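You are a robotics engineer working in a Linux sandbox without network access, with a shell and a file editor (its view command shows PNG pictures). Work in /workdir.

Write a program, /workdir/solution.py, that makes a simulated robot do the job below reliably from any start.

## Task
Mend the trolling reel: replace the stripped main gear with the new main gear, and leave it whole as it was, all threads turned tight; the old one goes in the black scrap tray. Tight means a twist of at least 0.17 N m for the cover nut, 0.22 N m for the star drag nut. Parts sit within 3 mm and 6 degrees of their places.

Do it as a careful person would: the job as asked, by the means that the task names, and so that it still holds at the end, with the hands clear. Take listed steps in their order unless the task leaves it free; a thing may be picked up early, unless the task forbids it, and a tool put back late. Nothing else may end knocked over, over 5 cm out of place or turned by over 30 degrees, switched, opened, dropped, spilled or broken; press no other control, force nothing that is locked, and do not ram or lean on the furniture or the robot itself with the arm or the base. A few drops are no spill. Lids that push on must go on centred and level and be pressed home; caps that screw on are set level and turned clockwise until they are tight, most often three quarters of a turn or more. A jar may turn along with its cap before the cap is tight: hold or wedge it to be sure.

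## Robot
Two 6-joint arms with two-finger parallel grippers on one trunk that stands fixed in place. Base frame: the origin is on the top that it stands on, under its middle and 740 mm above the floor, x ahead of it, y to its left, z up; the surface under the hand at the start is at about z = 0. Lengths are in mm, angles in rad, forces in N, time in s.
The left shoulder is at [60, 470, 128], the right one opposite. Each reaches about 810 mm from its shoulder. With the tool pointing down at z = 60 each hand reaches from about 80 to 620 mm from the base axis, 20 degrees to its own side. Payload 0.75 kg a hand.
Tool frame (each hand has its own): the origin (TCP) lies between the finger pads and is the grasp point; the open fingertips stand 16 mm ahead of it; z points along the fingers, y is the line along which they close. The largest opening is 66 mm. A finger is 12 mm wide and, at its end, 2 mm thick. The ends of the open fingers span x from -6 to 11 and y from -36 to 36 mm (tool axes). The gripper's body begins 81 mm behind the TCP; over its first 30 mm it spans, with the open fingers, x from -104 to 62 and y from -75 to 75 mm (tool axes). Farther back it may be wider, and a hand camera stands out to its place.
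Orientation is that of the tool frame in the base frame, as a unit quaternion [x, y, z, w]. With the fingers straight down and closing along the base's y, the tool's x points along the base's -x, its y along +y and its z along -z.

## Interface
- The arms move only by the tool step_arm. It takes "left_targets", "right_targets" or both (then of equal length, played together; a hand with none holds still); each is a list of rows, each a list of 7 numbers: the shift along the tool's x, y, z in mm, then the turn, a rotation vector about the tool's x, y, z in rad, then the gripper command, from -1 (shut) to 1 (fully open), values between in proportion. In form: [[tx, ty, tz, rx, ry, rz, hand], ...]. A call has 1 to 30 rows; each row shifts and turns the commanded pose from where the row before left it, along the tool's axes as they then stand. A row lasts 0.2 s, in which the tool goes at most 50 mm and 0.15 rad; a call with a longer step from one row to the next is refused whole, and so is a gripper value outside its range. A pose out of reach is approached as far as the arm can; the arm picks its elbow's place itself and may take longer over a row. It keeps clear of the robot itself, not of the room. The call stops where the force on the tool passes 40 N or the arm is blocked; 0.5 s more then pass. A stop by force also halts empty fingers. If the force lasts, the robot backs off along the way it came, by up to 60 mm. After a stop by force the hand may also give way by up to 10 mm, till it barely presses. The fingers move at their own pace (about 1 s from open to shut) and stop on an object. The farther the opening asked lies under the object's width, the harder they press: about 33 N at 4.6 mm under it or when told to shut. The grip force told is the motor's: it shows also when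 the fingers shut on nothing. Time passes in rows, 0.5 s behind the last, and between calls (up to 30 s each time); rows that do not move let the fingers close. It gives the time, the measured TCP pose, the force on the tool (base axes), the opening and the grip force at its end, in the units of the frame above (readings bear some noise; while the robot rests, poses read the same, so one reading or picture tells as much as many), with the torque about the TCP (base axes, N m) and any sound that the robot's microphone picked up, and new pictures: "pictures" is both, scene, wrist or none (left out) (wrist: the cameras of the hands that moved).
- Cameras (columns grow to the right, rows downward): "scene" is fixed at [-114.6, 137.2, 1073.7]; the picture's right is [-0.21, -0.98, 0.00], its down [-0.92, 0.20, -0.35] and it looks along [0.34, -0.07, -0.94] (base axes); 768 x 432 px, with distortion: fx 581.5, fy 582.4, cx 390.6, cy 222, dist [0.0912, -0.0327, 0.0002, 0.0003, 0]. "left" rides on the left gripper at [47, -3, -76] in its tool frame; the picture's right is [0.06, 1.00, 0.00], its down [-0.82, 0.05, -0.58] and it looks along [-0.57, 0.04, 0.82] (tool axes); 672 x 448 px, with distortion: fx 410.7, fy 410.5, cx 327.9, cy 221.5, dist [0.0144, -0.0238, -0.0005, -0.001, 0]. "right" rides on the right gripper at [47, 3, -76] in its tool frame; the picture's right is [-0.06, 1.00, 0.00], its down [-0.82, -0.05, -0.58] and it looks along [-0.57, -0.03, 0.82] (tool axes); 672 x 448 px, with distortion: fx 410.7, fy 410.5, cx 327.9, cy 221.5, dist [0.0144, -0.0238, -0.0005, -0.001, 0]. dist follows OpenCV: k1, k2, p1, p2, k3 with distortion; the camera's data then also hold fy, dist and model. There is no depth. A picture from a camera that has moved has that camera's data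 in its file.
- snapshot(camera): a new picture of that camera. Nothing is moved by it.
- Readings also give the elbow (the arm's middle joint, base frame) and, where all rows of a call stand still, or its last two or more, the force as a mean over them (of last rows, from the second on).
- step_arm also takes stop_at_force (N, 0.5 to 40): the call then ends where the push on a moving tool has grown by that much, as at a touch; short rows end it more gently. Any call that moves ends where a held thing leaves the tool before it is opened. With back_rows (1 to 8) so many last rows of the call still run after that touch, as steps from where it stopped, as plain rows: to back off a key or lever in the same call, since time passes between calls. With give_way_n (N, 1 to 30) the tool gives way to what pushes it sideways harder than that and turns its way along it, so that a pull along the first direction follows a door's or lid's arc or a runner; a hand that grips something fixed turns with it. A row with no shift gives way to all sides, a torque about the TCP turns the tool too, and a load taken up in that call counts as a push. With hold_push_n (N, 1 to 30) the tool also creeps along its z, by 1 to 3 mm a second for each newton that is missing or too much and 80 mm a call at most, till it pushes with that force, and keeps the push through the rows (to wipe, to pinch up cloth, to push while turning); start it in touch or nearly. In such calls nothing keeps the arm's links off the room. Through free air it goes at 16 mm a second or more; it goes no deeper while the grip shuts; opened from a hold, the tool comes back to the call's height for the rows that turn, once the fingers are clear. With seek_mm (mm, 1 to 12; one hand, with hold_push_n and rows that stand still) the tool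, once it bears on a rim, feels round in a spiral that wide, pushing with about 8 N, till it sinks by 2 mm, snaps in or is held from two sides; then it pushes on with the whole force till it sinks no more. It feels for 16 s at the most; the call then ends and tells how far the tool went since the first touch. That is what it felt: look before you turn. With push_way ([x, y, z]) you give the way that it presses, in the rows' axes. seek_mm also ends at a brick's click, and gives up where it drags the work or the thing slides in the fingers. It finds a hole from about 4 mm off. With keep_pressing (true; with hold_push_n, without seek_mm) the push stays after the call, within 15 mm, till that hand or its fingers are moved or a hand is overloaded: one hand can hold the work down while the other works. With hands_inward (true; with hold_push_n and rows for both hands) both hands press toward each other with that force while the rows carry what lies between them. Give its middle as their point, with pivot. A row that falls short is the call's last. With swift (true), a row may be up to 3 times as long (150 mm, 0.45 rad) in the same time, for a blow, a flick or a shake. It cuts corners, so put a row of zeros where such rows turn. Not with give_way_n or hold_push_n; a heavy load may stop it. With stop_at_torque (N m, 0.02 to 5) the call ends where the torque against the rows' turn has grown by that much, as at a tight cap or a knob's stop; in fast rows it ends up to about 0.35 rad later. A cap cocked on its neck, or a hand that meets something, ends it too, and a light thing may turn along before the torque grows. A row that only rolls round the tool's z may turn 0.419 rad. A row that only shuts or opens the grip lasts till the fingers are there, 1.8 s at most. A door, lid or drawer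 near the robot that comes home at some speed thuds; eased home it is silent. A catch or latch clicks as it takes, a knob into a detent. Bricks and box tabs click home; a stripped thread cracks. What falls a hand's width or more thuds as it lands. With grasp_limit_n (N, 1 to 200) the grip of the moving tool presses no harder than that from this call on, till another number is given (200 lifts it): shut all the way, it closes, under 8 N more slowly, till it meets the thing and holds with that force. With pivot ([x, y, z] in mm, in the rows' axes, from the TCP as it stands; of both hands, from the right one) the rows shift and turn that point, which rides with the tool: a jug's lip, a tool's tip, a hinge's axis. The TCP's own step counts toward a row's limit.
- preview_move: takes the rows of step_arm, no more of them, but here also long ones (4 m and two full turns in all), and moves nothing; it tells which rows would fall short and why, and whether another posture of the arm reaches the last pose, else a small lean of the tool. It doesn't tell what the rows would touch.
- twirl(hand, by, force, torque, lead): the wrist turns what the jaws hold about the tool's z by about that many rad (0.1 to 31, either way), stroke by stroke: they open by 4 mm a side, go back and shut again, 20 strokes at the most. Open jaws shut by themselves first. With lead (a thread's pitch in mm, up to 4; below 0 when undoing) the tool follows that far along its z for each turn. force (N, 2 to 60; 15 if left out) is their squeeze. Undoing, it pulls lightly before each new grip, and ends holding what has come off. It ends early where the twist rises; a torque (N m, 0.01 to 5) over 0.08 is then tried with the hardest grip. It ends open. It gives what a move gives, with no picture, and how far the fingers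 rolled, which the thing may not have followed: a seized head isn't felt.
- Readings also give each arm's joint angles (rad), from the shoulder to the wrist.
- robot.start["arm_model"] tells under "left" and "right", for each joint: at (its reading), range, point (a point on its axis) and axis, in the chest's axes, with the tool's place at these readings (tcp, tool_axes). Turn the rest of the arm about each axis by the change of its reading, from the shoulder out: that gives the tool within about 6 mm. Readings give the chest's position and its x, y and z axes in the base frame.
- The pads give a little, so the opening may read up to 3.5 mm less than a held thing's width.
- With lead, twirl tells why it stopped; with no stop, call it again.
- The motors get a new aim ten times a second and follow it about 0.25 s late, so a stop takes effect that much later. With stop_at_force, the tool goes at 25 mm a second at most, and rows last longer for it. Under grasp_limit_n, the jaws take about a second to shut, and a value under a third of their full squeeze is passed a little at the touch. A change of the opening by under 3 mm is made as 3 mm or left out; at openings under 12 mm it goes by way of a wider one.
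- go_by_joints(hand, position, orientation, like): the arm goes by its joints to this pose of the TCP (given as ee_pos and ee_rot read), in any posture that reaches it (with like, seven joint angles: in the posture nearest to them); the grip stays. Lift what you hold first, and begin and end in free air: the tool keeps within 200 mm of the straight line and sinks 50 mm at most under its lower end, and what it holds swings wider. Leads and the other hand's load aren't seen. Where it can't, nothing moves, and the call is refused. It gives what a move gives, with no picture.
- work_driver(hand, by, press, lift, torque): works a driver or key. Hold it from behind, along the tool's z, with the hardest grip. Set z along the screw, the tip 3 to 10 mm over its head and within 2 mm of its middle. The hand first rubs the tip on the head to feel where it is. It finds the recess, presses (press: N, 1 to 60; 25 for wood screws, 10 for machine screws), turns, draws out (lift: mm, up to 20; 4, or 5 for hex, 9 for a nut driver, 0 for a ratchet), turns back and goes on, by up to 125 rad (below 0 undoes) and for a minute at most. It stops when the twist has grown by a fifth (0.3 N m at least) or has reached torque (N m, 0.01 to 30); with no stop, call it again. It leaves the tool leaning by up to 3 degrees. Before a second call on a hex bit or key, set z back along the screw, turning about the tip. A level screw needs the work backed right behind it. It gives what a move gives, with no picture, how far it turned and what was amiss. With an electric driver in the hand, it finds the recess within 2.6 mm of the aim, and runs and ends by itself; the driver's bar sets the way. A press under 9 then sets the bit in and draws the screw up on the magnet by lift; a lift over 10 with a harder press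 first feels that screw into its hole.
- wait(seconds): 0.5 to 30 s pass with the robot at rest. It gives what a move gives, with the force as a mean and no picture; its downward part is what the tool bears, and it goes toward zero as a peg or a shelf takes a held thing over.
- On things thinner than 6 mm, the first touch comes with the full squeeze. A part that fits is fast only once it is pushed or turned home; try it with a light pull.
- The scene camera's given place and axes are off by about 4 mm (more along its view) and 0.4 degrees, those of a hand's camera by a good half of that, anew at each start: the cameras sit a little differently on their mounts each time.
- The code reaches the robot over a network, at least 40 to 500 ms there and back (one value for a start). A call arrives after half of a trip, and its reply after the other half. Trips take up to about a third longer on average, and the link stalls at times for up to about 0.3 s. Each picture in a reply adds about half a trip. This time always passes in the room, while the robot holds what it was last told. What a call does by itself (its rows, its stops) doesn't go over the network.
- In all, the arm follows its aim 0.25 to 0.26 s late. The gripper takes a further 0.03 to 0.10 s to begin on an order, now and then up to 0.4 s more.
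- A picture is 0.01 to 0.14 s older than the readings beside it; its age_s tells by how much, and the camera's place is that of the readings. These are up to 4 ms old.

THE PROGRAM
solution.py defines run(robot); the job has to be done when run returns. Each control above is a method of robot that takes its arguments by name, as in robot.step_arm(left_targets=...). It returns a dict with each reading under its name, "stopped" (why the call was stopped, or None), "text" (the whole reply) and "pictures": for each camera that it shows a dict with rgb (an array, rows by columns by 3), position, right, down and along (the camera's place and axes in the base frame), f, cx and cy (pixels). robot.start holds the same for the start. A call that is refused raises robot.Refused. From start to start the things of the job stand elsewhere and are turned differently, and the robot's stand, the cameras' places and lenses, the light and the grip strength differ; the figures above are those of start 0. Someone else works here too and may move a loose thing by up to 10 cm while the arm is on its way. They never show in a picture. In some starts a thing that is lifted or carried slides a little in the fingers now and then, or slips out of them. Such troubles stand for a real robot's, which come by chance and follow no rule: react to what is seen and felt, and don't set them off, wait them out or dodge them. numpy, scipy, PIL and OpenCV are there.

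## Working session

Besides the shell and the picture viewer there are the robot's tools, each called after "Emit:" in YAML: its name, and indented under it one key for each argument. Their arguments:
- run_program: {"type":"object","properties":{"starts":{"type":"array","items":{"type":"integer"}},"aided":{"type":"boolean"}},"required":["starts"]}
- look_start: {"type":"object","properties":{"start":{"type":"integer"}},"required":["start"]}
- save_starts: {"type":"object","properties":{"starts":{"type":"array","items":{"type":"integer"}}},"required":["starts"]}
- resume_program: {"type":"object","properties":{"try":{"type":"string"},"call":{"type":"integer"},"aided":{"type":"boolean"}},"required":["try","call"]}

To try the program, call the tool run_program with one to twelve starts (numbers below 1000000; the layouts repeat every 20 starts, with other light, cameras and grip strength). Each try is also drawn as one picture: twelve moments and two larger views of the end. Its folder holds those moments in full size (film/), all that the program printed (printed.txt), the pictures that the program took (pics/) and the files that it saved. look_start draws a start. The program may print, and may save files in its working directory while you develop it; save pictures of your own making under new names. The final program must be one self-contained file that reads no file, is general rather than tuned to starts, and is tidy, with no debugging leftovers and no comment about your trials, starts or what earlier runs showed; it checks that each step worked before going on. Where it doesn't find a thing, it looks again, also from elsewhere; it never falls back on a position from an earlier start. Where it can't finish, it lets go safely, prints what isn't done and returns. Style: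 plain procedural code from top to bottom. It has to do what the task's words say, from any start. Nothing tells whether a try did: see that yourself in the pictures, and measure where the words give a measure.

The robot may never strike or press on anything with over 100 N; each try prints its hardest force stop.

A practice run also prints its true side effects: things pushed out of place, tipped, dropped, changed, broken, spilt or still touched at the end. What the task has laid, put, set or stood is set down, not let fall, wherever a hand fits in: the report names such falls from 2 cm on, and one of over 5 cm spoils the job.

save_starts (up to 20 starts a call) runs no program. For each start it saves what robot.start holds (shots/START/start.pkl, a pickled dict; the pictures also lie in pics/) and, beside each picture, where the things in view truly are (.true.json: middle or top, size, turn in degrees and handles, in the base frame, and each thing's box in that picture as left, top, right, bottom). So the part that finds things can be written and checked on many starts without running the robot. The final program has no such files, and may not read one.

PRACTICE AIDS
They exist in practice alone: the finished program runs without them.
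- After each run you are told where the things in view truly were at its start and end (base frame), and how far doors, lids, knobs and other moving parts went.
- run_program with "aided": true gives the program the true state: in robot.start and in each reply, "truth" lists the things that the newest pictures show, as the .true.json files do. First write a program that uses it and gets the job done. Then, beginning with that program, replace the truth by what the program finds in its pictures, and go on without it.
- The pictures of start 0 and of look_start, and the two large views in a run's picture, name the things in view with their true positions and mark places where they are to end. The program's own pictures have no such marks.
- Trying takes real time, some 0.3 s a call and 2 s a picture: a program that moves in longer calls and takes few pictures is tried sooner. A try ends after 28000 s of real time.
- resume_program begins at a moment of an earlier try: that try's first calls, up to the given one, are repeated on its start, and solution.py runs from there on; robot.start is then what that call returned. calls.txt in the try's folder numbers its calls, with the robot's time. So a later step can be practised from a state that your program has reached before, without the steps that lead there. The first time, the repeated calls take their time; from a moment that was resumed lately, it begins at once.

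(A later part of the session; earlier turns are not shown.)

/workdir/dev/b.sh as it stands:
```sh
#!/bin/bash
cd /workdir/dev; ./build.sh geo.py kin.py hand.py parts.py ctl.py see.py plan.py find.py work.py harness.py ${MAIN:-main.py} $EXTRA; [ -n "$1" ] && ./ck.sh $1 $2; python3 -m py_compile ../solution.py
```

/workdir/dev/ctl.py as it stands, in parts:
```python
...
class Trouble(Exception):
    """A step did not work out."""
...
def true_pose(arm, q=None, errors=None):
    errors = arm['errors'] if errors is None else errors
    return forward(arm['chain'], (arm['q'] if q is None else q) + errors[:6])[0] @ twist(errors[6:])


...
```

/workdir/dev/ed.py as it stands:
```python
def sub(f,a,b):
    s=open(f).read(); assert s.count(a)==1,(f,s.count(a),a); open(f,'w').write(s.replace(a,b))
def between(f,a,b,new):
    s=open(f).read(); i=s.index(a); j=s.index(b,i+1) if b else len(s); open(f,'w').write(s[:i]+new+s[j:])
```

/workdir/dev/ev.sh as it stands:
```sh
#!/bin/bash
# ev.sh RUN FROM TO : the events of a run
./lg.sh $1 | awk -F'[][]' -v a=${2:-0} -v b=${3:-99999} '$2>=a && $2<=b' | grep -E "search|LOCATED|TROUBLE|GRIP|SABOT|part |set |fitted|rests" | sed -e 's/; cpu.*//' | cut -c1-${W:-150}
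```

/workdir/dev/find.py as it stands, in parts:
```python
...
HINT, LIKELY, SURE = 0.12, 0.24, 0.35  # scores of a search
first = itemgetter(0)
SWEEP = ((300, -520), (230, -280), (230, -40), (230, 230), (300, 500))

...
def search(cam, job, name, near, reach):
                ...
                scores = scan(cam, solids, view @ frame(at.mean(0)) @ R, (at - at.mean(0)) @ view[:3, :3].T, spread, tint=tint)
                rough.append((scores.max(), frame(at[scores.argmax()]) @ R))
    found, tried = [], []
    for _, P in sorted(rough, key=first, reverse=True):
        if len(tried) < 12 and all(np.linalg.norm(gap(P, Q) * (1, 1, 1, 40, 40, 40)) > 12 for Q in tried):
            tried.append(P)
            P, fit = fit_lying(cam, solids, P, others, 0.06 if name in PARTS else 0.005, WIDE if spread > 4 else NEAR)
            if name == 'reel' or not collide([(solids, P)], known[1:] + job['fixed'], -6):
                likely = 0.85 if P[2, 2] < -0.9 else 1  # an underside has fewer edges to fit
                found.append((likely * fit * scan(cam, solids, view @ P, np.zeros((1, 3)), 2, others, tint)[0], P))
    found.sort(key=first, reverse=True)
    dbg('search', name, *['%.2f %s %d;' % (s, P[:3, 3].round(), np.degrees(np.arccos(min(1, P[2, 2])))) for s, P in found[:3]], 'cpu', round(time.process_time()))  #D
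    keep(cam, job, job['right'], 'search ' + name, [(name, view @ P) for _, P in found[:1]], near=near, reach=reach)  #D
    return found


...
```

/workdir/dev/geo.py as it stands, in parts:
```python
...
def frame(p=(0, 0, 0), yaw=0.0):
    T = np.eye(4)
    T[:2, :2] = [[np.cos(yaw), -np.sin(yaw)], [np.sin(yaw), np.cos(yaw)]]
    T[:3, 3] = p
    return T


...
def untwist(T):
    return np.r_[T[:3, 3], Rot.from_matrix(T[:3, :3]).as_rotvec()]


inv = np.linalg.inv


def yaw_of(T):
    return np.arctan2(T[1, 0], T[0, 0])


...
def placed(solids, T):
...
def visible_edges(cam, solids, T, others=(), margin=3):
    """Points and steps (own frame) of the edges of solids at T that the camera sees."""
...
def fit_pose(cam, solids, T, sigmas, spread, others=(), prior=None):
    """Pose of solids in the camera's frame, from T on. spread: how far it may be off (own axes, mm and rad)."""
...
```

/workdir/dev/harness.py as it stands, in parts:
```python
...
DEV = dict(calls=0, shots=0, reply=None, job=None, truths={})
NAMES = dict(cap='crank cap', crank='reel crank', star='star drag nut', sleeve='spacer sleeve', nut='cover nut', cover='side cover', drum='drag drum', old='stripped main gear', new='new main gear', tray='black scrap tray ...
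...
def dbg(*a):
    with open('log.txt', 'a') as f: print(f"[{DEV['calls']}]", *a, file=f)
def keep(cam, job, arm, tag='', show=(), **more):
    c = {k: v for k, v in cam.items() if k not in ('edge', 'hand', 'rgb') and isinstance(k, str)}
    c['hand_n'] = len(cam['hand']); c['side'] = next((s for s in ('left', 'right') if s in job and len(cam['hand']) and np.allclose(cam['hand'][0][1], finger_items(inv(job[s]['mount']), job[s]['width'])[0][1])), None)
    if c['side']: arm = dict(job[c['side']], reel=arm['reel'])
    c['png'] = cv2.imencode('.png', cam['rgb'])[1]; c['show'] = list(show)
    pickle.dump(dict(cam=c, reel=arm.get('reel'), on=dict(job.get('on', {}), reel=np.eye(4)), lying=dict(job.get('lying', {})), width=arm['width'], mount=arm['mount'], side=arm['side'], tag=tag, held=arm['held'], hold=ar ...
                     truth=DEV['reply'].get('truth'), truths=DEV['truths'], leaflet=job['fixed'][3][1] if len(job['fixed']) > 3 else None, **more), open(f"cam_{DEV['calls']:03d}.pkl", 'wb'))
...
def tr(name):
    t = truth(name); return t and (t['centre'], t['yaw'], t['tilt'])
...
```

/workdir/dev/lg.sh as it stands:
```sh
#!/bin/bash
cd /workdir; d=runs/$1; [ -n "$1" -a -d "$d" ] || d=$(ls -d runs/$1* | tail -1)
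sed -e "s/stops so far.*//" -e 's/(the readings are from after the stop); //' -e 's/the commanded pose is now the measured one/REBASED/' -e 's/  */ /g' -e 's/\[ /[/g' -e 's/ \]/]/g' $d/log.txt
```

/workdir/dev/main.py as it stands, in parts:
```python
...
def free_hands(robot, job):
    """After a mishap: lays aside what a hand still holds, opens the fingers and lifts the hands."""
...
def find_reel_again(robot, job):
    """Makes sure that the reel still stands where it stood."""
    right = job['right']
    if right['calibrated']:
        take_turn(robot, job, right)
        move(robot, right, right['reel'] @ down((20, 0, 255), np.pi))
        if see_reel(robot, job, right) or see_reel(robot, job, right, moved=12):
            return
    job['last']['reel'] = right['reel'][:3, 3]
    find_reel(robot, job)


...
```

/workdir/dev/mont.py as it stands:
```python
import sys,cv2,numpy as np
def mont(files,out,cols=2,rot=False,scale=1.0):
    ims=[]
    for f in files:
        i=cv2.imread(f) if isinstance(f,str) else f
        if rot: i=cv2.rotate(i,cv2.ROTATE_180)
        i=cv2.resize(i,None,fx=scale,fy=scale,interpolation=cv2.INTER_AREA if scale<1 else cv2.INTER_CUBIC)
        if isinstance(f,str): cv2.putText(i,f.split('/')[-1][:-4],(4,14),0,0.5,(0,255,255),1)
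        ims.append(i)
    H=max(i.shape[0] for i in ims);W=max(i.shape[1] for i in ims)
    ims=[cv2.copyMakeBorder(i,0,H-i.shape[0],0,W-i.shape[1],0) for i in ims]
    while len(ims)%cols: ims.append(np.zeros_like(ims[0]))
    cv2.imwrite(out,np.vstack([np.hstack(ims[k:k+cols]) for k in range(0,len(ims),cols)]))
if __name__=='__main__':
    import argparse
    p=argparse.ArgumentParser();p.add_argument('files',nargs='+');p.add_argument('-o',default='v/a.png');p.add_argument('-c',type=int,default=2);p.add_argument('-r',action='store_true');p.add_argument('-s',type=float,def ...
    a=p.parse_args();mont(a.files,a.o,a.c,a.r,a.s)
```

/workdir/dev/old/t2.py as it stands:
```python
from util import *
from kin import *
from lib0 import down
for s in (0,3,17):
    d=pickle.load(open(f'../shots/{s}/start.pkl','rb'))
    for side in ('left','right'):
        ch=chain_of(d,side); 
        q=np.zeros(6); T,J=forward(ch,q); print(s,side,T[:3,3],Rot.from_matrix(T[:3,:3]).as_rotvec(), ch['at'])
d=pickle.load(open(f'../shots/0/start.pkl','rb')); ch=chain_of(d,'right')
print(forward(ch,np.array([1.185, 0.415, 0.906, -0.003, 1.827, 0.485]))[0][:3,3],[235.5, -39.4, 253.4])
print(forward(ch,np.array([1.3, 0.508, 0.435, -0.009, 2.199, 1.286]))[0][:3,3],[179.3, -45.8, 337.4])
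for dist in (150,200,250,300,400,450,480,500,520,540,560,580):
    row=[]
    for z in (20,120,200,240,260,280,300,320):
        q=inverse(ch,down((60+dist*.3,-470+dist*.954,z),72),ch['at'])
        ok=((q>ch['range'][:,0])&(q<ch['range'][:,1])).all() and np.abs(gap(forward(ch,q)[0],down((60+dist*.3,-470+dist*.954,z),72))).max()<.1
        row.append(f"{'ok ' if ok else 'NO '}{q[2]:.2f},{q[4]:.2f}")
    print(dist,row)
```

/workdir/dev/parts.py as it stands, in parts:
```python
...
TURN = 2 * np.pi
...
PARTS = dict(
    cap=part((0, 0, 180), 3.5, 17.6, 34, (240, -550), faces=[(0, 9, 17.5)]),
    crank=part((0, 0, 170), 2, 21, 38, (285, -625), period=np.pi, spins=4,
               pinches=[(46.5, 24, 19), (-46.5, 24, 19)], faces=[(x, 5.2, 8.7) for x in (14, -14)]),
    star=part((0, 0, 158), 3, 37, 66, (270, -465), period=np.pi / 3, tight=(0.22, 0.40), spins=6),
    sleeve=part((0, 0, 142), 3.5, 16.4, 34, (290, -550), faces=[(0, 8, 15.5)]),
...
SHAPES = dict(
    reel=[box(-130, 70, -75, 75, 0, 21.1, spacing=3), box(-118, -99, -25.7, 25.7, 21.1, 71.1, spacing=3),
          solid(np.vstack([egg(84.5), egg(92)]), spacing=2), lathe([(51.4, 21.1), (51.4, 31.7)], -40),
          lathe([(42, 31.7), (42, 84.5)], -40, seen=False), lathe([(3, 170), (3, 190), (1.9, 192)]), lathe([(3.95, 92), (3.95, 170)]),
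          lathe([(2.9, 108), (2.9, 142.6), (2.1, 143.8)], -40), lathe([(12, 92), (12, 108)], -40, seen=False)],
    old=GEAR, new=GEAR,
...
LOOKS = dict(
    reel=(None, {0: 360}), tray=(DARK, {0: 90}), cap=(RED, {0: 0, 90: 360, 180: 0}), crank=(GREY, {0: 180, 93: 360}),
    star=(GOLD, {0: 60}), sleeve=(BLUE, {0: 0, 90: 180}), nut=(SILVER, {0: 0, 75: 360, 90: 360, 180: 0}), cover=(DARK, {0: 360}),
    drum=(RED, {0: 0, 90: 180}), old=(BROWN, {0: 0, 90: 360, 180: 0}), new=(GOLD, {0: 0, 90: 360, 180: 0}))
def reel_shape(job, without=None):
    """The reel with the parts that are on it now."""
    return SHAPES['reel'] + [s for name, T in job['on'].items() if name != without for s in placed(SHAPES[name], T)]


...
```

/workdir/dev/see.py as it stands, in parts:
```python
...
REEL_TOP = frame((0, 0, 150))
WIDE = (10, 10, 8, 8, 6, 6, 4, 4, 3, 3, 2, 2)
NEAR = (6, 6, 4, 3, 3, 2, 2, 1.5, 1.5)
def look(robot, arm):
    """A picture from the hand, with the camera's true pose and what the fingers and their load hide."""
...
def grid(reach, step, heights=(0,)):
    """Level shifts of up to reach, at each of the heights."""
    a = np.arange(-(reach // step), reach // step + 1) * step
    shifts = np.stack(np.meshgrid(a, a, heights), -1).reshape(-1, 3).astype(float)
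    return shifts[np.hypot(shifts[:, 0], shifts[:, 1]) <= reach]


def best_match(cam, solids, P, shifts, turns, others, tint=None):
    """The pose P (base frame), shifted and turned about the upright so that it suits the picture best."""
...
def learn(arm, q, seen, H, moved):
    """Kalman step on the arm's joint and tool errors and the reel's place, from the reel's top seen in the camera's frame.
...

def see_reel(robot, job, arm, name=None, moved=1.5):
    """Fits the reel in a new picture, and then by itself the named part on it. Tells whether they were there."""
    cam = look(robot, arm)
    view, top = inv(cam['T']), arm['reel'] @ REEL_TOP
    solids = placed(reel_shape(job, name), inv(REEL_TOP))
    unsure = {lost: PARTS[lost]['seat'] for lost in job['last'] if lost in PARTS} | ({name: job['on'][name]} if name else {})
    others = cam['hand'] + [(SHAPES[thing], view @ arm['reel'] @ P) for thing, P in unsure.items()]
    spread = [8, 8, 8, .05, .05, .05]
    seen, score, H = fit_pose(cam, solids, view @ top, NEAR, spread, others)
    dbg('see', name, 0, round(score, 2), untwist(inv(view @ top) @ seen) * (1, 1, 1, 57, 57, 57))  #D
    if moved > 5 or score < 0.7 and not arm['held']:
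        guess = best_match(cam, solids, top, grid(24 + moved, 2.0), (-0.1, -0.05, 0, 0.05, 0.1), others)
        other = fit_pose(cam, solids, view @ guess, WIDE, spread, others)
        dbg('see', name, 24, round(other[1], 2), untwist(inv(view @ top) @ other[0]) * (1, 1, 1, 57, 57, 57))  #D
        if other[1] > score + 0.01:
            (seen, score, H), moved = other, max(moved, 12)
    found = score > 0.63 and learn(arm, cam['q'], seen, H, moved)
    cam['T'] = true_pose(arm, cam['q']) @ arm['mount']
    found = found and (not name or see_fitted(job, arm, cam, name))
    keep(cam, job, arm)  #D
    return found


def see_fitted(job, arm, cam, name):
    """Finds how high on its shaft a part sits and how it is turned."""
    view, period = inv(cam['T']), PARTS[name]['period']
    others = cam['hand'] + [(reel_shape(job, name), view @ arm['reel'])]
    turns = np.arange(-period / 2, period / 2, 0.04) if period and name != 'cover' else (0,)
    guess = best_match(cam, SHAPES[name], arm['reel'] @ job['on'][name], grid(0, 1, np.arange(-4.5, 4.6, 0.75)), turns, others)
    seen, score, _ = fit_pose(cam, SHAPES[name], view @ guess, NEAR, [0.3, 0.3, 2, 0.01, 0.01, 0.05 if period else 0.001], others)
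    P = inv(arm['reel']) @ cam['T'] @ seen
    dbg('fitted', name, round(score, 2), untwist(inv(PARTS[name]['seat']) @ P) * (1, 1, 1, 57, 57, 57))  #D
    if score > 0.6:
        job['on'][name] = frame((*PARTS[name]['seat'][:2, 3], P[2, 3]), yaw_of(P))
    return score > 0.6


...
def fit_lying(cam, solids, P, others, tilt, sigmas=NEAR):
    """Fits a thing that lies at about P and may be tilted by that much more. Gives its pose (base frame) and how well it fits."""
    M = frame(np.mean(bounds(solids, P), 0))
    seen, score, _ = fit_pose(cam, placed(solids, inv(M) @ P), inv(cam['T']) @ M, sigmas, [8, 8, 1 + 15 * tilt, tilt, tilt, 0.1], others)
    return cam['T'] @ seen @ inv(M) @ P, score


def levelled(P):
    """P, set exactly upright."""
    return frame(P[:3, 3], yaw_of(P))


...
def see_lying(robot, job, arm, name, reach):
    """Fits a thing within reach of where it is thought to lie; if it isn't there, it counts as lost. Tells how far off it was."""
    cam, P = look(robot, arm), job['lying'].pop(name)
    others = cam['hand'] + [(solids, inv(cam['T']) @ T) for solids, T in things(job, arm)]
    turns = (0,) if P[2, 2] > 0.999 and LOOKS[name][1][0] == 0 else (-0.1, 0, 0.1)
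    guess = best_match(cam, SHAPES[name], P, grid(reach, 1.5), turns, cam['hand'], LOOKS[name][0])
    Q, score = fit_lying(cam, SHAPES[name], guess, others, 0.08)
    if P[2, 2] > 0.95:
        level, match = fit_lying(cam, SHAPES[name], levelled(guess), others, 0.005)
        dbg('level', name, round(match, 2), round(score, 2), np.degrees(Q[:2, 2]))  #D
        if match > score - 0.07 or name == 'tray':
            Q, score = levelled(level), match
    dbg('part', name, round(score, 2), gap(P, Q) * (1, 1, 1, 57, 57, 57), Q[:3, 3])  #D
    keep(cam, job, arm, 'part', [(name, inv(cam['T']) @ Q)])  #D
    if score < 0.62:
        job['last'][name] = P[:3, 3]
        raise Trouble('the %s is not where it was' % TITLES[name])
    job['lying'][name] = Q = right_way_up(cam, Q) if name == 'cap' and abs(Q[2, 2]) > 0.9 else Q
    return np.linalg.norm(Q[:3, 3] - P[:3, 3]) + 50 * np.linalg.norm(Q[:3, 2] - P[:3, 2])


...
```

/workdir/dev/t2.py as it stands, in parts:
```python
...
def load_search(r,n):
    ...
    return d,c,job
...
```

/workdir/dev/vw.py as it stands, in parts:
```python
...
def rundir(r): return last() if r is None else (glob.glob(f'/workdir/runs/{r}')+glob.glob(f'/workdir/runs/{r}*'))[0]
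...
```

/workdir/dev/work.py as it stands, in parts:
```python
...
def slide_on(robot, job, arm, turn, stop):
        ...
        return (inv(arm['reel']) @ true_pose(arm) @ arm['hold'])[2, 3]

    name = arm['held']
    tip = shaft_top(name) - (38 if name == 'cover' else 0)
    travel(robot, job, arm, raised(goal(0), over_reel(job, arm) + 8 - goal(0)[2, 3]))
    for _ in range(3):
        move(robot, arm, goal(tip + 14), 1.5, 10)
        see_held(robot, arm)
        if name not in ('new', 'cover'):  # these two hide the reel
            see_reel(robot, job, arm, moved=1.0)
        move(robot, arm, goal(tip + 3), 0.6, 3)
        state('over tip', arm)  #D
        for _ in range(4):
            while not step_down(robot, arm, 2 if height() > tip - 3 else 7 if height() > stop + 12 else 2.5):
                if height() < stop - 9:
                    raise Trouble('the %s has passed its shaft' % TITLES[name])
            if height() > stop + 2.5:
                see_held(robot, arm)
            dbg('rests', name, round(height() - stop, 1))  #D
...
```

```bash
cd /workdir/dev; export OMP_NUM_THREADS=1; python3 - <<'E'
from ed import *
s=open('see.py').read()
a=s.index("    guess = best_match(cam, SHAPES[name], P, grid(reach, 1.5)")
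b=s.index("    dbg('part', name")
s=s[:a]+'''    fits = []
    for guess in (P, best_match(cam, SHAPES[name], P, grid(reach, 1.5), turns, cam['hand'], LOOKS[name][0])):
        if upright:
            Q, score = fit_lying(cam, SHAPES[name], levelled(guess), others, 0.005)
            fits.append((score, levelled(Q)))
        if name != 'tray':
            Q, score = fit_lying(cam, SHAPES[name], guess, others, 0.08)
            fits.append((score - 0.07 * upright, Q))
    score, Q = max(fits, key=first)
    dbg('fits', *['%.2f' % s for s, _ in fits], np.degrees(Q[:2, 2]))  #D
'''+s[b:]
s=s.replace("    turns = (0,) if P[2, 2] > 0.999 and LOOKS[name][1][0] == 0 else (-0.1, 0, 0.1)\n","    upright = P[2, 2] > 0.95\n    turns = (0,) if P[2, 2] > 0.999 and LOOKS[name][1][0] == 0 else (-0.1, 0, 0.1)\n")
open('see.py','w').write(s)
sub('find.py',"first = itemgetter(0)\n","")
sub('geo.py',"inv = np.linalg.inv\n","inv = np.linalg.inv\nfirst = itemgetter(0)\n")
E
./lg.sh 033_start104 | awk -F'[][]' '$2>=905 && $2<=960' | grep -vE "settle|surprise" | cut -c1-170 | head -40; echo; ./lg.sh 033_start112 | grep -n "STOP" | grep -v torque | cut -c1-330; grep -n -i "force" ../runs/033_start112/calls.txt | grep -i stop | head -5
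```

```text
[907] grip nut pad [-40.7 0.5 142.7] z [-0.4 -0.] lag [-1.5 -1.3 2. -0.1 0.2 -1.3] w 22.8 F [2.9 10.3 3.1] [-0.18 0.02 0.04] roll -1.13
[909] tight pad [-40.6 0.5 142.7] z [-0.4 -0.1] lag [-1.1 -0.7 8.3 0.9 -0.1 -1.6] w 22.8 F [1.7 8.9 5.3] [-0.26 0.08 0.21] roll -1.08
[910] tight pad [-40.6 0.6 142.7] z [-0.3 0.1] lag [-0.5 -0. 9.7 1.3 -0.1 -1.8] w 22.8 F [2.4 3. 0.4] [-0.21 0.2 0.28] roll -1.04
[911] tight pad [-40.8 0.3 142.7] z [-0.5 0.] lag [-1.1 -0. 9.7 1.1 0. -1.4] w 22.8 F [1.6 8.4 4.1] [-0.26 0.06 0.22] roll -0.98
[912] tight pad [-40.6 0.4 142.7] z [-0.5 -0.] lag [-1.1 0.3 3.1 0.3 0.1 -1.4] w 22.8 F [0.6 4.4 8.6] [-0.24 0.13 0.22] roll -0.93
[913] tight pad [-40.6 0.4 142.6] z [-0.6 0.] lag [-0.3 0.1 3.2 0.2 -0. -1.5] w 22.8 F [2.3 4. 7.5] [-0.23 0.14 0.17] roll -0.88
[914] tight pad [-40.2 0.3 142.5] z [-0.5 0.2] lag [-0.2 0.4 3.3 0.2 0.1 -1.2] w 22.6 F [1.8 6.1 9.3] [-0.26 0.07 0.19] roll -0.83
[915] tight pad [-40.1 0.3 142.4] z [-0.5 0.1] lag [-0.2 0.5 3.4 0.3 -0. -1.9] w 22.6 F [-1.6 -5. 3.4] [-0.07 0.05 0.26] roll -0.79
[916] tight pad [-40.1 0.2 142.4] z [-0.5 0.] lag [-0.2 0.6 3.3 0.2 -0.1 -1.9] w 22.6 F [-0.4 -4.9 2.6] [-0.06 0.12 0.29] roll -0.74
[917] tight pad [-40.1 0.3 142.4] z [-0.4 0.2] lag [-0.1 0.6 3.3 0.3 0. -2.2] w 22.6 F [-1.2 -10.7 0.4] [0.13 0.01 0.32] roll -0.69
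[918] tight pad [-40. 0.1 142.3] z [-0.6 0.2] lag [0. 0.6 3.4 0.2 0. -2.1] w 22.3 F [-0.9 -8.8 2.1] [0.06 0.05 0.29] roll -0.64
[919] tight pad [-39.9 0.1 142.2] z [-0.5 0.1] lag [0.1 0.7 3.5 0.3 -0. -2.3] w 22.3 F [-2.1 -9. 1.3] [0.05 0.1 0.3] roll -0.6
[920] tight pad [-40. 0.2 142.2] z [-0.6 0.1] lag [-0.1 0.7 3.5 0.1 -0. -1.9] w 22.6 F [-1.5 -9.9 -0.2] [0.16 0.06 0.29] roll -0.54
[920] roll 6.08 [0.26] pad [-40. 0.2 142.2] z [-0.6 0.1] lag [-0.1 0.7 3.5 0.1 -0. -1.9] w 22.6 F [-1.5 -9.9 -0.2] [0.16 0.06 0.29] roll -0.54
[926] see nut 0 0.75 [-0.16 -1.05 -2.11 -2.32 1.04 -3.29]
[927] see nut 0 0.75 [-0.17 -0.94 -2.19 -2.29 1.03 -3.22]
[927] TROUBLE the cover nut is not seen on the reel [191.9 34.6 227.07]
[939] see None 0 0.8 [-1.24 -1.44 -2.28 -0.3 0.21 -1.49]
[941] search nut 0.45 [193. 34. 129.] 0; 0.18 [200. 59. 137.] 78; 0.18 [195. 59. 137.] 77; cpu 102
[943] search nut 0.53 [193. 33. 130.] 1; 0.18 [178. 40. 137.] 78; 0.17 [182. 54. 137.] 73; cpu 104
[943] LOCATED nut [192.77 33. 129.88] [0.02 -0.01 1.] truth ([197.0, 33.0, 143.0], 104.0, 0)
[945] see nut 0 0.73 [1.44 -0.55 1.07 -0.07 -0.07 0.68]
[945] fitted nut 0.84 [0.12 -0.02 0.16 -0.06 0.25 -0.]
[948] see nut 0 0.67 [-0.11 0.4 -0.54 0.47 0.58 0.64]
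[948] see nut 24 0.71 [-0.1 0.44 -0.59 0.48 0.57 0.71]
[948] fitted nut 0.83 [0.25 -0.28 1.09 -0.06 0.04 -0.]
[951] at nut pad [-39.8 0.2 144.9] z [0.4 -0.1] lag [0.3 0.8 24. 2.8 -0.6 0.3] w 32.4 F [0.5 1.4 -3.2] [0.19 -0.01 -0.01] roll 0.67
[952] grip nut pad [-39.9 0. 146.] z [0.2 -0.1] lag [0.5 0.8 22.9 2.6 -0.6 0.1] w 22.8 F [0.1 0.4 -4.1] [0.18 0.03 -0.03] roll 0.67
[954] roll 6.12 pad [-40.7 0.9 146.5] z [-0.4 0.1] lag [-1.4 -0.3 20.9 2.1 -0.7 0.3] w 22.6 F [3. 10.3 -0.2] [-0.12 0.06 -0.03] roll -1.12
[959] grip nut pad [-40.3 0.4 144.1] z [-0.1 0.1] lag [-1.2 1.8 7.6 1.1 -0.3 0.1] w 22.8 F [-0.4 -2.9 1.6] [0.16 0.09 0.] roll 0.67

658:[889] STOP pad [0.6 0. 143.6] z [-1.5 0.6] lag [-0.5 2.4 56.9 0.2 -0.2 0.] w 16.6 F [-0.2 -2. -1.5] [0.12 -0.12 -0.01] roll -0.53 the right tool went since the first touch: [-0.3, -1.1, -26.9] stopped in row 3 (right hand): it sank and bears again, or is held from two sides; REBASED
696:[942] STOP pad [0.1 -0.1 168.6] z [-1. 0.1] lag [3. 1.2 9.6 0.4 -2.2 52.6] w 45.5 F [0.5 -0.1 0.5] [0.11 -0.02 -0.01] roll 2.18 
745:[1006] STOP pad [1.9 -0.9 160.9] z [0.7 -0.6] lag [-4.5 -2.5 -2.7 0.9 -2. 138.9] w 41.1 F [0.8 2.2 -1.2] [-0.14 -0.01 -0.04] roll -0.21 
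781:[1055] STOP pad [0. -0.1 172.7] z [-0. 0.5] lag [0.8 1.1 31.3 1.7 -0.3 -0.1] w 20.7 F [0.2 0. -0.2] [-0.01 -0.06 0.02] roll -0.52 the right tool went since the first touch: [-1.0, -0.9, -20.5] 
812:[1094] STOP pad [1.2 -0.6 184.1] z [-1.2 0.6] lag [-0.1 3. 20.2 0.7 -0.3 0.5] w 17.4 F [-1.2 -1.8 1.9] [0.12 -0.08 0.] roll -0.54 the right tool went since the first touch: [-0.5, -1.9, -9.8] 
```

```bash
cd /workdir/dev; W=160 ./ev.sh 033_start113 555 620; echo; W=160 ./ev.sh 033_start114 495 640
```

```text
[556] set new 0.1
[560] part new 0.84 [0.1 -1.13 -0.6 0. 0. -0.09] [279.57 -2.97 -0.42]
[563] GRIP right new True lean -0.0 42.0
[566] part new 0.84 [6.03 -3.7 -0.87 0. 0. 0.02] [285.6 -6.68 -1.29]
[570] part new 0.01 [1.92 -7.74 -0.04 0. 0. -0.01] [287.51 -14.42 -1.33]
[570] TROUBLE the new gear is not where it was [287.08 -2.68 50.21]
[586] search new 0.30 [307. -72. 4.] 1; 0.19 [304. -74. 20.] 173; 0.12 [306. -71. 28.] 100
[589] search new 0.47 [308. -70. -2.] 1; 0.34 [308. -70. 17.] 178; 0.25 [310. -87. 27.] 91
[589] LOCATED new [308.03 -70.18 -2.19] [0.01 0.02 1.] truth ([310.0, -70.0, 9.0], -114.0, 0)
[589] GRIP right new True lean -0.0 42.0
[591] part new 0.82 [0.7 0.05 -0.31 0. 0. 0.02] [308.72 -70.13 -2.49]
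[595] part new 0.79 [-0.14 -0.03 1.28 0. 0. -0.17] [308.58 -70.16 -1.21]

[495] search new 0.57 [247. 209. 0.] 0; 0.52 [244. 207. 18.] 179; 0.25 [244. 209. 27.] 92
[508] search new 0.48 [261. 215. 18.] 179; 0.48 [260. 216. 1.] 2; 0.28 [244. 221. 28.] 90
[508] LOCATED new [261.1 215.31 17.77] [-0.01 0. -1.] truth ([255.0, 216.0, 13.0], -105.0, 0)
[508] GRIP left new False lean -31.0 66.0
[512] part new 0.23 [-23.73 0.53 0.18 0.06 -0.15 -5.7] [237.37 215.84 17.95]
[512] TROUBLE the new gear is not where it was [297.82 -470.8 297.51]
[528] search new 0.42 [254. 216. 7.] 2; 0.37 [251. 220. 22.] 171; 0.21 [254. 218. 27.] 94
[530] search new 0.43 [259. 215. 2.] 0; 0.32 [261. 215. 18.] 179; 0.22 [244. 221. 28.] 90
[530] LOCATED new [259.5 215.39 2.2] [-0. -0.01 1.] truth ([255.0, 216.0, 13.0], -105.0, 0)
[530] GRIP left new True lean -0.0 42.0
[532] part new 0.8 [0.6 0.25 0.4 0. 0. -0.08] [260.1 215.64 2.6]
[536] part new 0.81 [0.07 -0.23 0.35 0. 0. -0.5] [260.17 215.4 2.95]
[544] TROUBLE the new gear has slipped from the fingers [299.67 -470.42 297.54]
[560] search new 0.38 [256. 221. 9.] 1; 0.36 [255. 224. 23.] 172; 0.18 [258. 223. 28.] 99
[562] search new 0.46 [262. 219. 2.] 0; 0.32 [262. 219. 18.] 179; 0.28 [246. 225. 28.] 90
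[562] LOCATED new [261.73 219.04 1.65] [-0.01 -0.01 1.] truth ([257.0, 220.0, 13.0], -109.0, 0)
[562] GRIP left new True lean -0.0 42.0
[564] part new 0.8 [0.03 0.28 0.14 0. 0. 0.31] [261.76 219.32 1.79]
[568] part new 0.79 [0.25 -0.22 0.86 0. 0. 0.29] [262.01 219.1 2.65]
[589] set new -0.1
[593] part new 0.81 [-0.91 -0.09 -0.27 -0. -0. 0.2] [357.13 -1.52 -0.44]
[595] GRIP right new True lean -0.0 42.0
[598] part new 0.84 [-3.81 -0.9 -1.87 0. 0. 0.] [353.32 -2.42 -2.31]
[602] part new 0.73 [0.22 0.56 0.1 0. 0. -0.2] [353.54 -1.87 -2.21]
[636] rests new 0.2
```

```bash
cd /workdir/dev; ./lg.sh 033_start112 | grep "STOP" | grep -v -E "first touch" | sed -e 's/ z \[.*\] w / w /' | cut -c1-260; ./lg.sh 033_start104 | grep -E "^\[(8[0-9][0-9]|9[0-4][0-9])\] (see|surprise)" | paste - - | cut -c1-120 | tail -16; python3 vw.py 033_start114:508 033_start104:926 -c 2 -s 1 -o
```

```text
[842] STOP pad [-40. 0.1 145.1] w 22.2 F [-2.1 -4.7 -0.1] [0.14 -0.08 -0.14] roll 0.34 stopped in row 14 (right hand): the torque grew by the amount asked; REBASED
[942] STOP pad [0.1 -0.1 168.6] w 45.5 F [0.5 -0.1 0.5] [0.11 -0.02 -0.01] roll 2.18 
[1006] STOP pad [1.9 -0.9 160.9] w 41.1 F [0.8 2.2 -1.2] [-0.14 -0.01 -0.04] roll -0.21 
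[800] see nut 0 0.67 [0.4 0.13 0.26 0.64 0.3 0.47]	[800] see nut 24 0.71 [0.37 0.01 0.17 0.49 0.34 0.17]
[800] surprise 8.7	[819] see nut 0 0.62 [-0.09 -0.11 -0.16 0.6 0.49 0.24]
[819] see nut 24 0.65 [-0.13 -0.25 -0.25 0.43 0.56 -0.1]	[819] surprise 12.1
[838] see nut 0 0.64 [0.07 -0.02 -0.02 0.47 0.37 0.27]	[838] see nut 24 0.67 [0.04 -0.08 -0.02 0.43 0.38 0.17]
[838] surprise 7.8	[857] see nut 0 0.63 [0.35 0.11 -0.16 0.5 0.38 0.37]
[857] see nut 24 0.66 [0.33 0.02 -0.21 0.42 0.44 0.21]	[857] surprise 8.6
[876] see nut 0 0.62 [0.3 -0.13 0.1 0.66 0.34 0.57]	[876] see nut 24 0.65 [0.26 -0.27 -0. 0.57 0.43 0.35]
[876] surprise 11.8	[896] see nut 0 0.65 [0.28 0.18 -0.14 0.52 0.31 0.24]
[896] see nut 24 0.69 [0.24 0.07 -0.21 0.47 0.38 0.06]	[896] surprise 8.9
[903] see nut 0 0.62 [0.11 -0.06 -0.16 0.66 0.38 0.3]	[903] see nut 24 0.67 [0.08 -0.12 -0.18 0.58 0.39 0.15]
[903] surprise 11.8	[926] see nut 0 0.75 [-0.16 -1.05 -2.11 -2.32 1.04 -3.29]
[926] surprise 116.0	[927] see nut 0 0.75 [-0.17 -0.94 -2.19 -2.29 1.03 -3.22]
[927] surprise 113.7	[939] see None 0 0.8 [-1.24 -1.44 -2.28 -0.3 0.21 -1.49]
[939] surprise 15.5	[945] see nut 0 0.73 [1.44 -0.55 1.07 -0.07 -0.07 0.68]
[945] surprise 3.6	[948] see nut 0 0.67 [-0.11 0.4 -0.54 0.47 0.58 0.64]
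[948] see nut 24 0.71 [-0.1 0.44 -0.59 0.48 0.57 0.71]	[948] surprise 12.3
```

View /workdir/v/a.png

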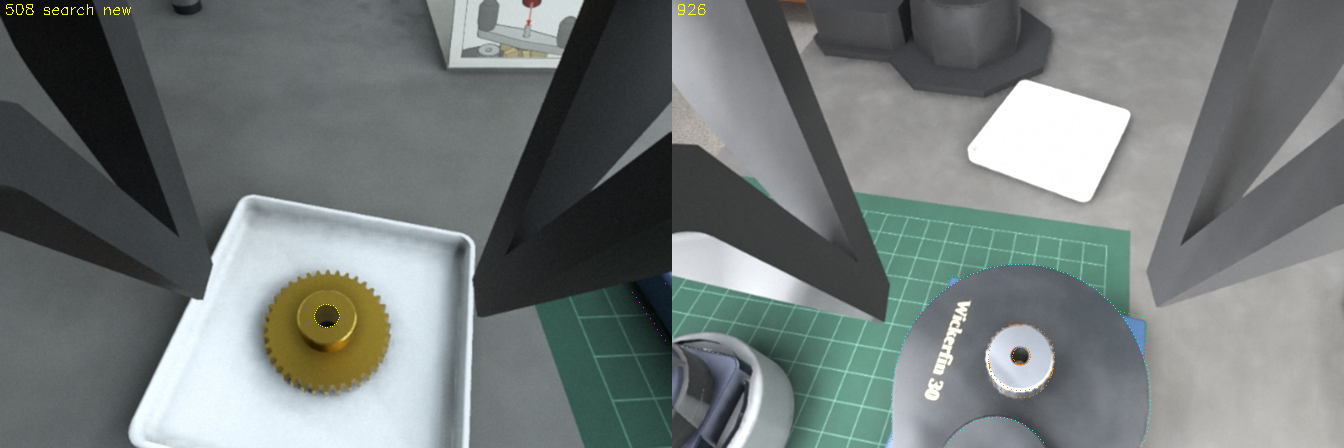

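```bash
cd /workdir/dev; export OMP_NUM_THREADS=1; grep -E "^\[(939|94[0-9])\]" ../runs/033_start112/log.txt | grep -v -E "surprise|settle" | sed -e 's/  */ /g' | cut -c1-420 | head -12; grep -n -E "^ *(94[0-3]) " ../runs/033_start112/calls.txt | cut -c1-250; cat > st1.py <<'E'
import glob,re,sys,numpy as np,collections
S=collections.defaultdict(list)
for f in sorted(sum((glob.glob(f'/workdir/runs/{p}*/log.txt') for p in sys.argv[1:]),[])):
    best={}
    for l in open(f):
        m=re.match(r'\[(\d+)\] (see|fitted|held|part) (\w+) (?:(?:0|24) )?(\d\.\d+)',l)
        if m: k=(m[2],m[3],m[1]); best[k]=max(best.get(k,0),float(m[4]))
        m=re.match(r'\[(\d+)\] surprise (\S+)',l)
        if m: S['surprise',''].append(-float(m[2]))
    for (a,b,_),v in best.items(): S[a,b].append(v)
for k,v in sorted(S.items()): print(*k,len(v),np.sort(v)[:4].round(2),np.percentile(v,[10,50]).round(2))
E
python3 st1.py 029 033
```

```text
[939] grip star pad [ 0.7 0.8 168. ] z [-0.2 0.2] lag [-1. -0.7 10.6 1.4 -0.3 -0. ] w 37.4 F [ 1.7 4.8 -2.5] [-0.21 0.08 0.02] roll -2.57
[942] STOP pad [ 0.1 -0.1 168.6] z [-1. 0.1] lag [ 3. 1.2 9.6 0.4 -2.2 52.6] w 45.5 F [ 0.5 -0.1 0.5] [ 0.11 -0.02 -0.01] roll 2.18 stops so far: 1, the hardest at 40 N stopped in row 10 (right hand): the force on the tool passed its limit at 40 N (the readings are from after the stop); the commanded pose is now the measured one
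[943] roll 1.60 [] pad [ 0.2 -0.2 168.6] z [-1. 0.1] lag [ 0.8 0.2 8. 1.3 -0.5 -0.2] w 38.1 F [0.1 2.8 2.8] [-0.24 -0.03 -0.02] roll 2.18 stops so far: 1, the hardest at 40 N
[946] see star 0 0.72 [-0.55 0.63 0.67 0.09 -0.4 0.67]
[946] fitted star 0.73 [ 0.79 -0.41 5.92 -0.25 -0.24 -96.88]
[949] grip star pad [ 1.7 0.2 166.9] z [0.2 0. ] lag [-0.5 3.8 10.2 1.9 -0.5 0.2] w 37.0 F [-0.8 -3.2 -3.9] [-0.03 0.14 -0.05] roll -1.98 stops so far: 1, the hardest at 40 N
940:940 1451.6 s go_by_joints
941:941 1459.5 s step_arm
942:942 1461.9 s step_arm
943:943 1462.8 s go_by_joints
fitted cap 30 [0.71 0.72 0.72 0.73] [0.73 0.79]
fitted cover 30 [0.78 0.78 0.79 0.79] [0.79 0.82]
fitted crank 30 [0.76 0.76 0.76 0.76] [0.76 0.78]
fitted drum 30 [0.81 0.81 0.81 0.81] [0.81 0.83]
fitted new 10 [0.76 0.78 0.78 0.79] [0.78 0.8 ]
fitted nut 193 [0.7  0.7  0.71 0.71] [0.74 0.78]
fitted old 20 [0.68 0.69 0.75 0.75] [0.74 0.77]
fitted sleeve 30 [0.79 0.79 0.8  0.8 ] [0.8  0.82]
fitted star 192 [0.68 0.69 0.7  0.7 ] [0.74 0.77]
held cap 32 [0.63 0.68 0.68 0.69] [0.69 0.76]
held cover 30 [0.71 0.73 0.75 0.76] [0.76 0.77]
held crank 35 [0.57 0.58 0.63 0.76] [0.76 0.79]
held drum 32 [0.72 0.72 0.8  0.81] [0.81 0.84]
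held new 20 [0.63 0.7  0.71 0.72] [0.71 0.77]
held nut 36 [0.67 0.68 0.71 0.71] [0.71 0.76]
held old 29 [0.62 0.71 0.72 0.72] [0.72 0.76]
held sleeve 34 [0.67 0.72 0.76 0.77] [0.77 0.8 ]
held star 33 [0.72 0.72 0.72 0.73] [0.73 0.76]
part cap 30 [0.81 0.82 0.82 0.82] [0.82 0.84]
part cover 31 [0.06 0.76 0.8  0.8 ] [0.8  0.84]
part crank 49 [0.52 0.54 0.63 0.76] [0.79 0.82]
part drum 30 [0.81 0.83 0.83 0.84] [0.84 0.85]
part new 58 [0.01 0.23 0.73 0.73] [0.76 0.8 ]
part nut 30 [0.69 0.71 0.72 0.72] [0.72 0.76]
part old 37 [0.71 0.71 0.75 0.75] [0.76 0.82]
part sleeve 30 [0.82 0.83 0.83 0.83] [0.83 0.85]
part star 30 [0.77 0.77 0.78 0.78] [0.78 0.8 ]
part tray 30 [0.52 0.52 0.54 0.56] [0.56 0.68]
see None 160 [0.66 0.68 0.68 0.69] [0.75 0.79]
see cap 30 [0.77 0.77 0.77 0.78] [0.78 0.79]
see cover 30 [0.68 0.68 0.7  0.7 ] [0.7  0.76]
see crank 30 [0.76 0.77 0.77 0.77] [0.77 0.79]
see drum 30 [0.73 0.75 0.76 0.77] [0.77 0.8 ]
see new 10 [0.79 0.79 0.8  0.8 ] [0.79 0.8 ]
see nut 195 [0.65 0.65 0.65 0.66] [0.68 0.73]
see old 20 [0.72 0.73 0.73 0.74] [0.73 0.77]
see sleeve 30 [0.73 0.75 0.75 0.75] [0.75 0.79]
see star 192 [0.68 0.7  0.7  0.7 ] [0.71 0.74]
surprise  727 [-116.  -113.7  -44.6  -43.1] [-12.18  -1.9 ]
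```

```bash
cd /workdir/dev; export OMP_NUM_THREADS=1; cat > t7.py <<'E'
from t2 import *
import re
rng=np.random.default_rng(int(sys.argv[1])); out=[]
t0=time.time()
while time.time()-t0<200:
    r='033_start%d'%rng.choice([101,102,104,106,111,112,113,114])
    ls=re.findall(r'\[(\d+)\] see (\w+) 0 ',open(rundir(r)+'/log.txt').read()); n,name=ls[rng.integers(len(ls))]; name=None if name=='None' else name
    d,c,job=load_search(r,n)
    if d['side']!='right': continue
    if d['held']: c['hand']=c['hand']+[(SHAPES[d['held']],inv(d['mount'])@d['hold'])]
    a=rng.uniform(0,TURN); s=rng.uniform(35,100); reel=frame((s*np.cos(a),s*np.sin(a),0))@d['reel']@frame(yaw=rng.normal()*0.15)
    view,top=inv(c['T']),reel@REEL_TOP; solids=placed(reel_shape(job,name),inv(REEL_TOP))
    others=c['hand']+([(SHAPES[name],view@reel@job['on'][name])] if name else []); spread=[8,8,8,.05,.05,.05]
    seen,s1,H=fit_pose(c,solids,view@top,NEAR,spread,others)
    guess=best_match(c,solids,top,grid(26,2.0),(-0.1,-0.05,0,0.05,0.1),others); seen2,s2,H=fit_pose(c,solids,view@guess,WIDE,spread,others)
    e=np.linalg.norm((c['T']@seen2-d['reel']@REEL_TOP)[:3,3])
    out.append((s1,s2 if e>4 else 0,e,np.degrees(np.arccos(min(1,(c['T']@seen2)[2,2]))),len(visible_edges(c,solids,seen2,others)[0])))
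o=np.array(out); print(len(o),'near',np.sort(o[:,0])[-8:].round(2)); print(o[np.argsort(o[:,1])[-10:],1:].round(2).tolist())
E
(python3 t7.py 1 > /tmp/a.txt &) ; python3 t7.py 2; sleep 5; cat /tmp/a.txt
```

```text
625 near [0.37 0.38 0.4  0.4  0.4  0.46 0.48 0.51]
[[0.47, 103.84, 0.55, 196.0], [0.47, 44.94, 2.81, 332.0], [0.47, 45.33, 1.92, 303.0], [0.48, 55.7, 5.84, 351.0], [0.48, 73.59, 0.71, 69.0], [0.48, 33.64, 7.24, 356.0], [0.49, 54.64, 4.9, 111.0], [0.52, 4.15, 0.59, 1392.0], [0.61, 89.85, 2.65, 45.0], [0.66, 9.07, 5.33, 781.0]]
624 near [0.36 0.36 0.36 0.36 0.37 0.37 0.41 0.42]
[[0.43, 86.04, 1.21, 409.0], [0.43, 52.94, 3.63, 471.0], [0.43, 30.13, 1.82, 164.0], [0.44, 54.44, 1.07, 119.0], [0.44, 93.41, 6.65, 116.0], [0.45, 100.57, 2.02, 255.0], [0.47, 62.0, 3.59, 87.0], [0.48, 61.99, 4.15, 83.0], [0.5, 9.23, 2.59, 730.0], [0.67, 9.98, 5.78, 778.0]]
```

```bash
cd /workdir/dev; export OMP_NUM_THREADS=1; cat > t8.py <<'E'
from t2 import *
for r,n,name in (('033_start104',926,'nut'),('033_start104',903,'nut'),('033_start104',939,None),('033_start104',945,'nut')):
    d,c,job=load_search(r,n); reel=d['reel']
    view,top=inv(c['T']),reel@REEL_TOP; solids=placed(reel_shape(job,name),inv(REEL_TOP))
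    others=c['hand']+([(SHAPES[name],view@reel@PARTS[name]['seat'])] if name else []); spread=[8,8,8,.05,.05,.05]
    for sig in (NEAR,WIDE,WIDE+NEAR):
        seen,s1,H=fit_pose(c,solids,view@top,sig,spread,others)
        print(n,round(s1,2),(untwist(inv(view@top)@seen)*(1,1,1,57,57,57)).round(2),(np.sqrt(np.diag(inv(H)))*(1,1,1,57,57,57)).round(2))
    print(np.degrees(c['q']).round(1), [ (t['centre'],t['yaw'],t['tilt']) for t in d['truth'] or () if t['name']=='trolling reel'],reel[:3,3].round(1),np.degrees(yaw_of(reel)).round(1))
E
python3 t8.py
```

```text
926 0.75 [-0.16 -1.05 -2.11 -2.32  1.04 -3.29] [0.14 0.16 0.36 0.16 0.18 0.22]
926 0.78 [-0.13 -1.17 -2.33 -2.39  1.21 -3.5 ] [0.19 0.2  0.46 0.2  0.22 0.27]
926 0.76 [-0.15 -1.11 -2.22 -2.38  1.11 -3.41] [0.14 0.16 0.35 0.15 0.17 0.21]
[ 75.8  40.7  28.7  -0.9 109.3 -29.7] [([196.0, 23.0, 96.0], -94.0, 0)] [190.8  -7.8   0.6] -93.6
903 0.62 [ 0.01  0.03 -0.11  0.64  0.36  0.32] [0.03 0.08 0.13 0.08 0.06 0.15]
903 0.67 [-0.01 -0.04 -0.14  0.55  0.37  0.15] [0.04 0.1  0.16 0.11 0.08 0.19]
903 0.62 [ 0.01  0.03 -0.11  0.63  0.36  0.31] [0.03 0.08 0.13 0.08 0.06 0.15]
[ 75.8  35.   51.2  -1.   92.4 -64.1] [([196.0, 23.0, 96.0], -94.0, 0)] [190.8  -7.8   0.6] -93.6
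939 0.77 [-0.08 -0.02 -0.62 -0.29  0.2  -0.09] [0.1  0.07 0.25 0.07 0.11 0.18]
939 0.79 [-0.16 -0.03 -0.44 -0.31  0.03 -0.13] [0.13 0.1  0.33 0.09 0.15 0.23]
939 0.77 [-0.08 -0.02 -0.62 -0.29  0.2  -0.09] [0.1  0.07 0.25 0.07 0.11 0.18]
[ 74.1  22.6  54.9  -0.8 101.9 -13.5] [([196.0, 23.0, 96.0], -94.0, 0)] [190.1  -5.   -1.3] -95.2
945 0.73 [ 0.06 -0.05  0.28 -0.07 -0.07  0.01] [0.05 0.1  0.22 0.09 0.07 0.12]
945 0.76 [ 0.05  0.03  0.07 -0.1  -0.    0.06] [0.07 0.13 0.28 0.12 0.09 0.15]
945 0.73 [ 0.06 -0.05  0.28 -0.07 -0.07  0.01] [0.05 0.1  0.22 0.09 0.07 0.12]
[ 75.4  41.5  28.4  -0.6 109.8  40.8] [([196.0, 23.0, 96.0], -94.0, 0)] [191.3  -6.5  -0.7] -94.7
```

```bash
cd /workdir/dev; export OMP_NUM_THREADS=1; python3 - <<'E'
from ed import *
s=open('see.py').read()
a=s.index("def see_reel(")
b=s.index("def see_fitted(")
s=s[:a]+'''def fit_reel(job, arm, cam, name, moved, tilt):
    """Fits the reel without the named part in a picture, and learns from it. tilt: how far the camera may be tilted
    against what is known. Tells whether the reel was there."""
    view, top = inv(cam['T']), arm['reel'] @ REEL_TOP
    solids = placed(reel_shape(job, name), inv(REEL_TOP))
    unsure = {lost: PARTS[lost]['seat'] for lost in job['last'] if lost in PARTS} | ({name: job['on'][name]} if name else {})
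    others = cam['hand'] + [(SHAPES[thing], view @ arm['reel'] @ P) for thing, P in unsure.items()]
    spread = [8, 8, 8, tilt, tilt, 0.05]
    seen, score, H = fit_pose(cam, solids, view @ top, NEAR, spread, others)
    dbg('see', name, 0, round(score, 2), untwist(inv(view @ top) @ seen) * (1, 1, 1, 57, 57, 57))  #D
    if moved > 5 or score < 0.7 and not arm['held']:
        guess = best_match(cam, solids, top, grid(24 + moved, 2.0), (-0.1, -0.05, 0, 0.05, 0.1), others)
        other = fit_pose(cam, solids, view @ guess, WIDE, spread, others)
        dbg('see', name, 24, round(other[1], 2), untwist(inv(view @ top) @ other[0]) * (1, 1, 1, 57, 57, 57))  #D
        if other[1] > score + 0.01:
            (seen, score, H), moved = other, max(moved, 12)
    return score > 0.56 and learn(arm, cam['q'], seen, H, moved)


def see_reel(robot, job, arm, name=None, moved=1.5):
    """Finds the reel in a new picture, and then by itself the named part on it. Tells whether they were there."""
    cam = look(robot, arm)
    found = fit_reel(job, arm, cam, name, moved, 0.05) or arm['calibrated'] and fit_reel(job, arm, cam, name, 12, 0.002)
    cam['T'] = true_pose(arm, cam['q']) @ arm['mount']
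    found = found and (not name or see_fitted(job, arm, cam, name))
    keep(cam, job, arm)  #D
    return found


'''+s[b:]
open('see.py','w').write(s)
sub('main.py',"if see_reel(robot, job, right) or see_reel(robot, job, right, moved=12):","if see_reel(robot, job, right):")
sub('work.py',"""        if name not in ('new', 'cover'):  # these two hide the reel
            see_reel(robot, job, arm, moved=1.0)
""","""        if name not in ('new', 'cover') and not see_reel(robot, job, arm, moved=1.0):  # these two hide the reel
            raise Trouble('the reel is not where it was')
""")
sub('find.py',"likely = 0.85 if","likely = 0.7 if")
sub('t8.py',"spread=[8,8,8,.05,.05,.05]","spread=[8,8,8,.002,.002,.05]")
E
python3 t8.py | head -3
```

```text
926 0.76 [-0.38 -0.66 -0.77 -0.09 -0.09 -0.58] [0.14 0.15 0.29 0.1  0.1  0.21]
926 0.78 [-0.4  -0.74 -0.79 -0.06 -0.08 -0.63] [0.18 0.2  0.37 0.11 0.1  0.27]
926 0.76 [-0.38 -0.66 -0.77 -0.09 -0.09 -0.58] [0.14 0.15 0.29 0.1  0.1  0.21]
```

```bash
cd /workdir/dev; cat > sab2.py <<'E'
SABOTAGE, VICTIMS, ROWS = 1.0, ['cap', 'crank', 'star', 'sleeve', 'nut', 'cover'], (6, 18)
STEPS = STEPS[:7]
_attempt = attempt
def attempt(robot, job, step, name):
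    ok = _attempt(robot, job, step, name)
    if not ok:
        print('FAILED', name); dbg('FAILED', name, tr(NAMES[name])); job['last'].pop(name, None); job['lying'].pop(name, None)
        try: free_hands(robot, job)
        except Trouble: return False
    return name not in job['on']
_locate = locate
def locate(robot, job, name):
    if DEV.setdefault('gone', {}).get(name): raise Trouble('gone')
    try: return _locate(robot, job, name)
    except Trouble as t:
        if 'nowhere' in str(t): DEV['gone'][name] = 1
        raise
E
EXTRA=sab2.py ./b.sh
```

```text
(no output)
```

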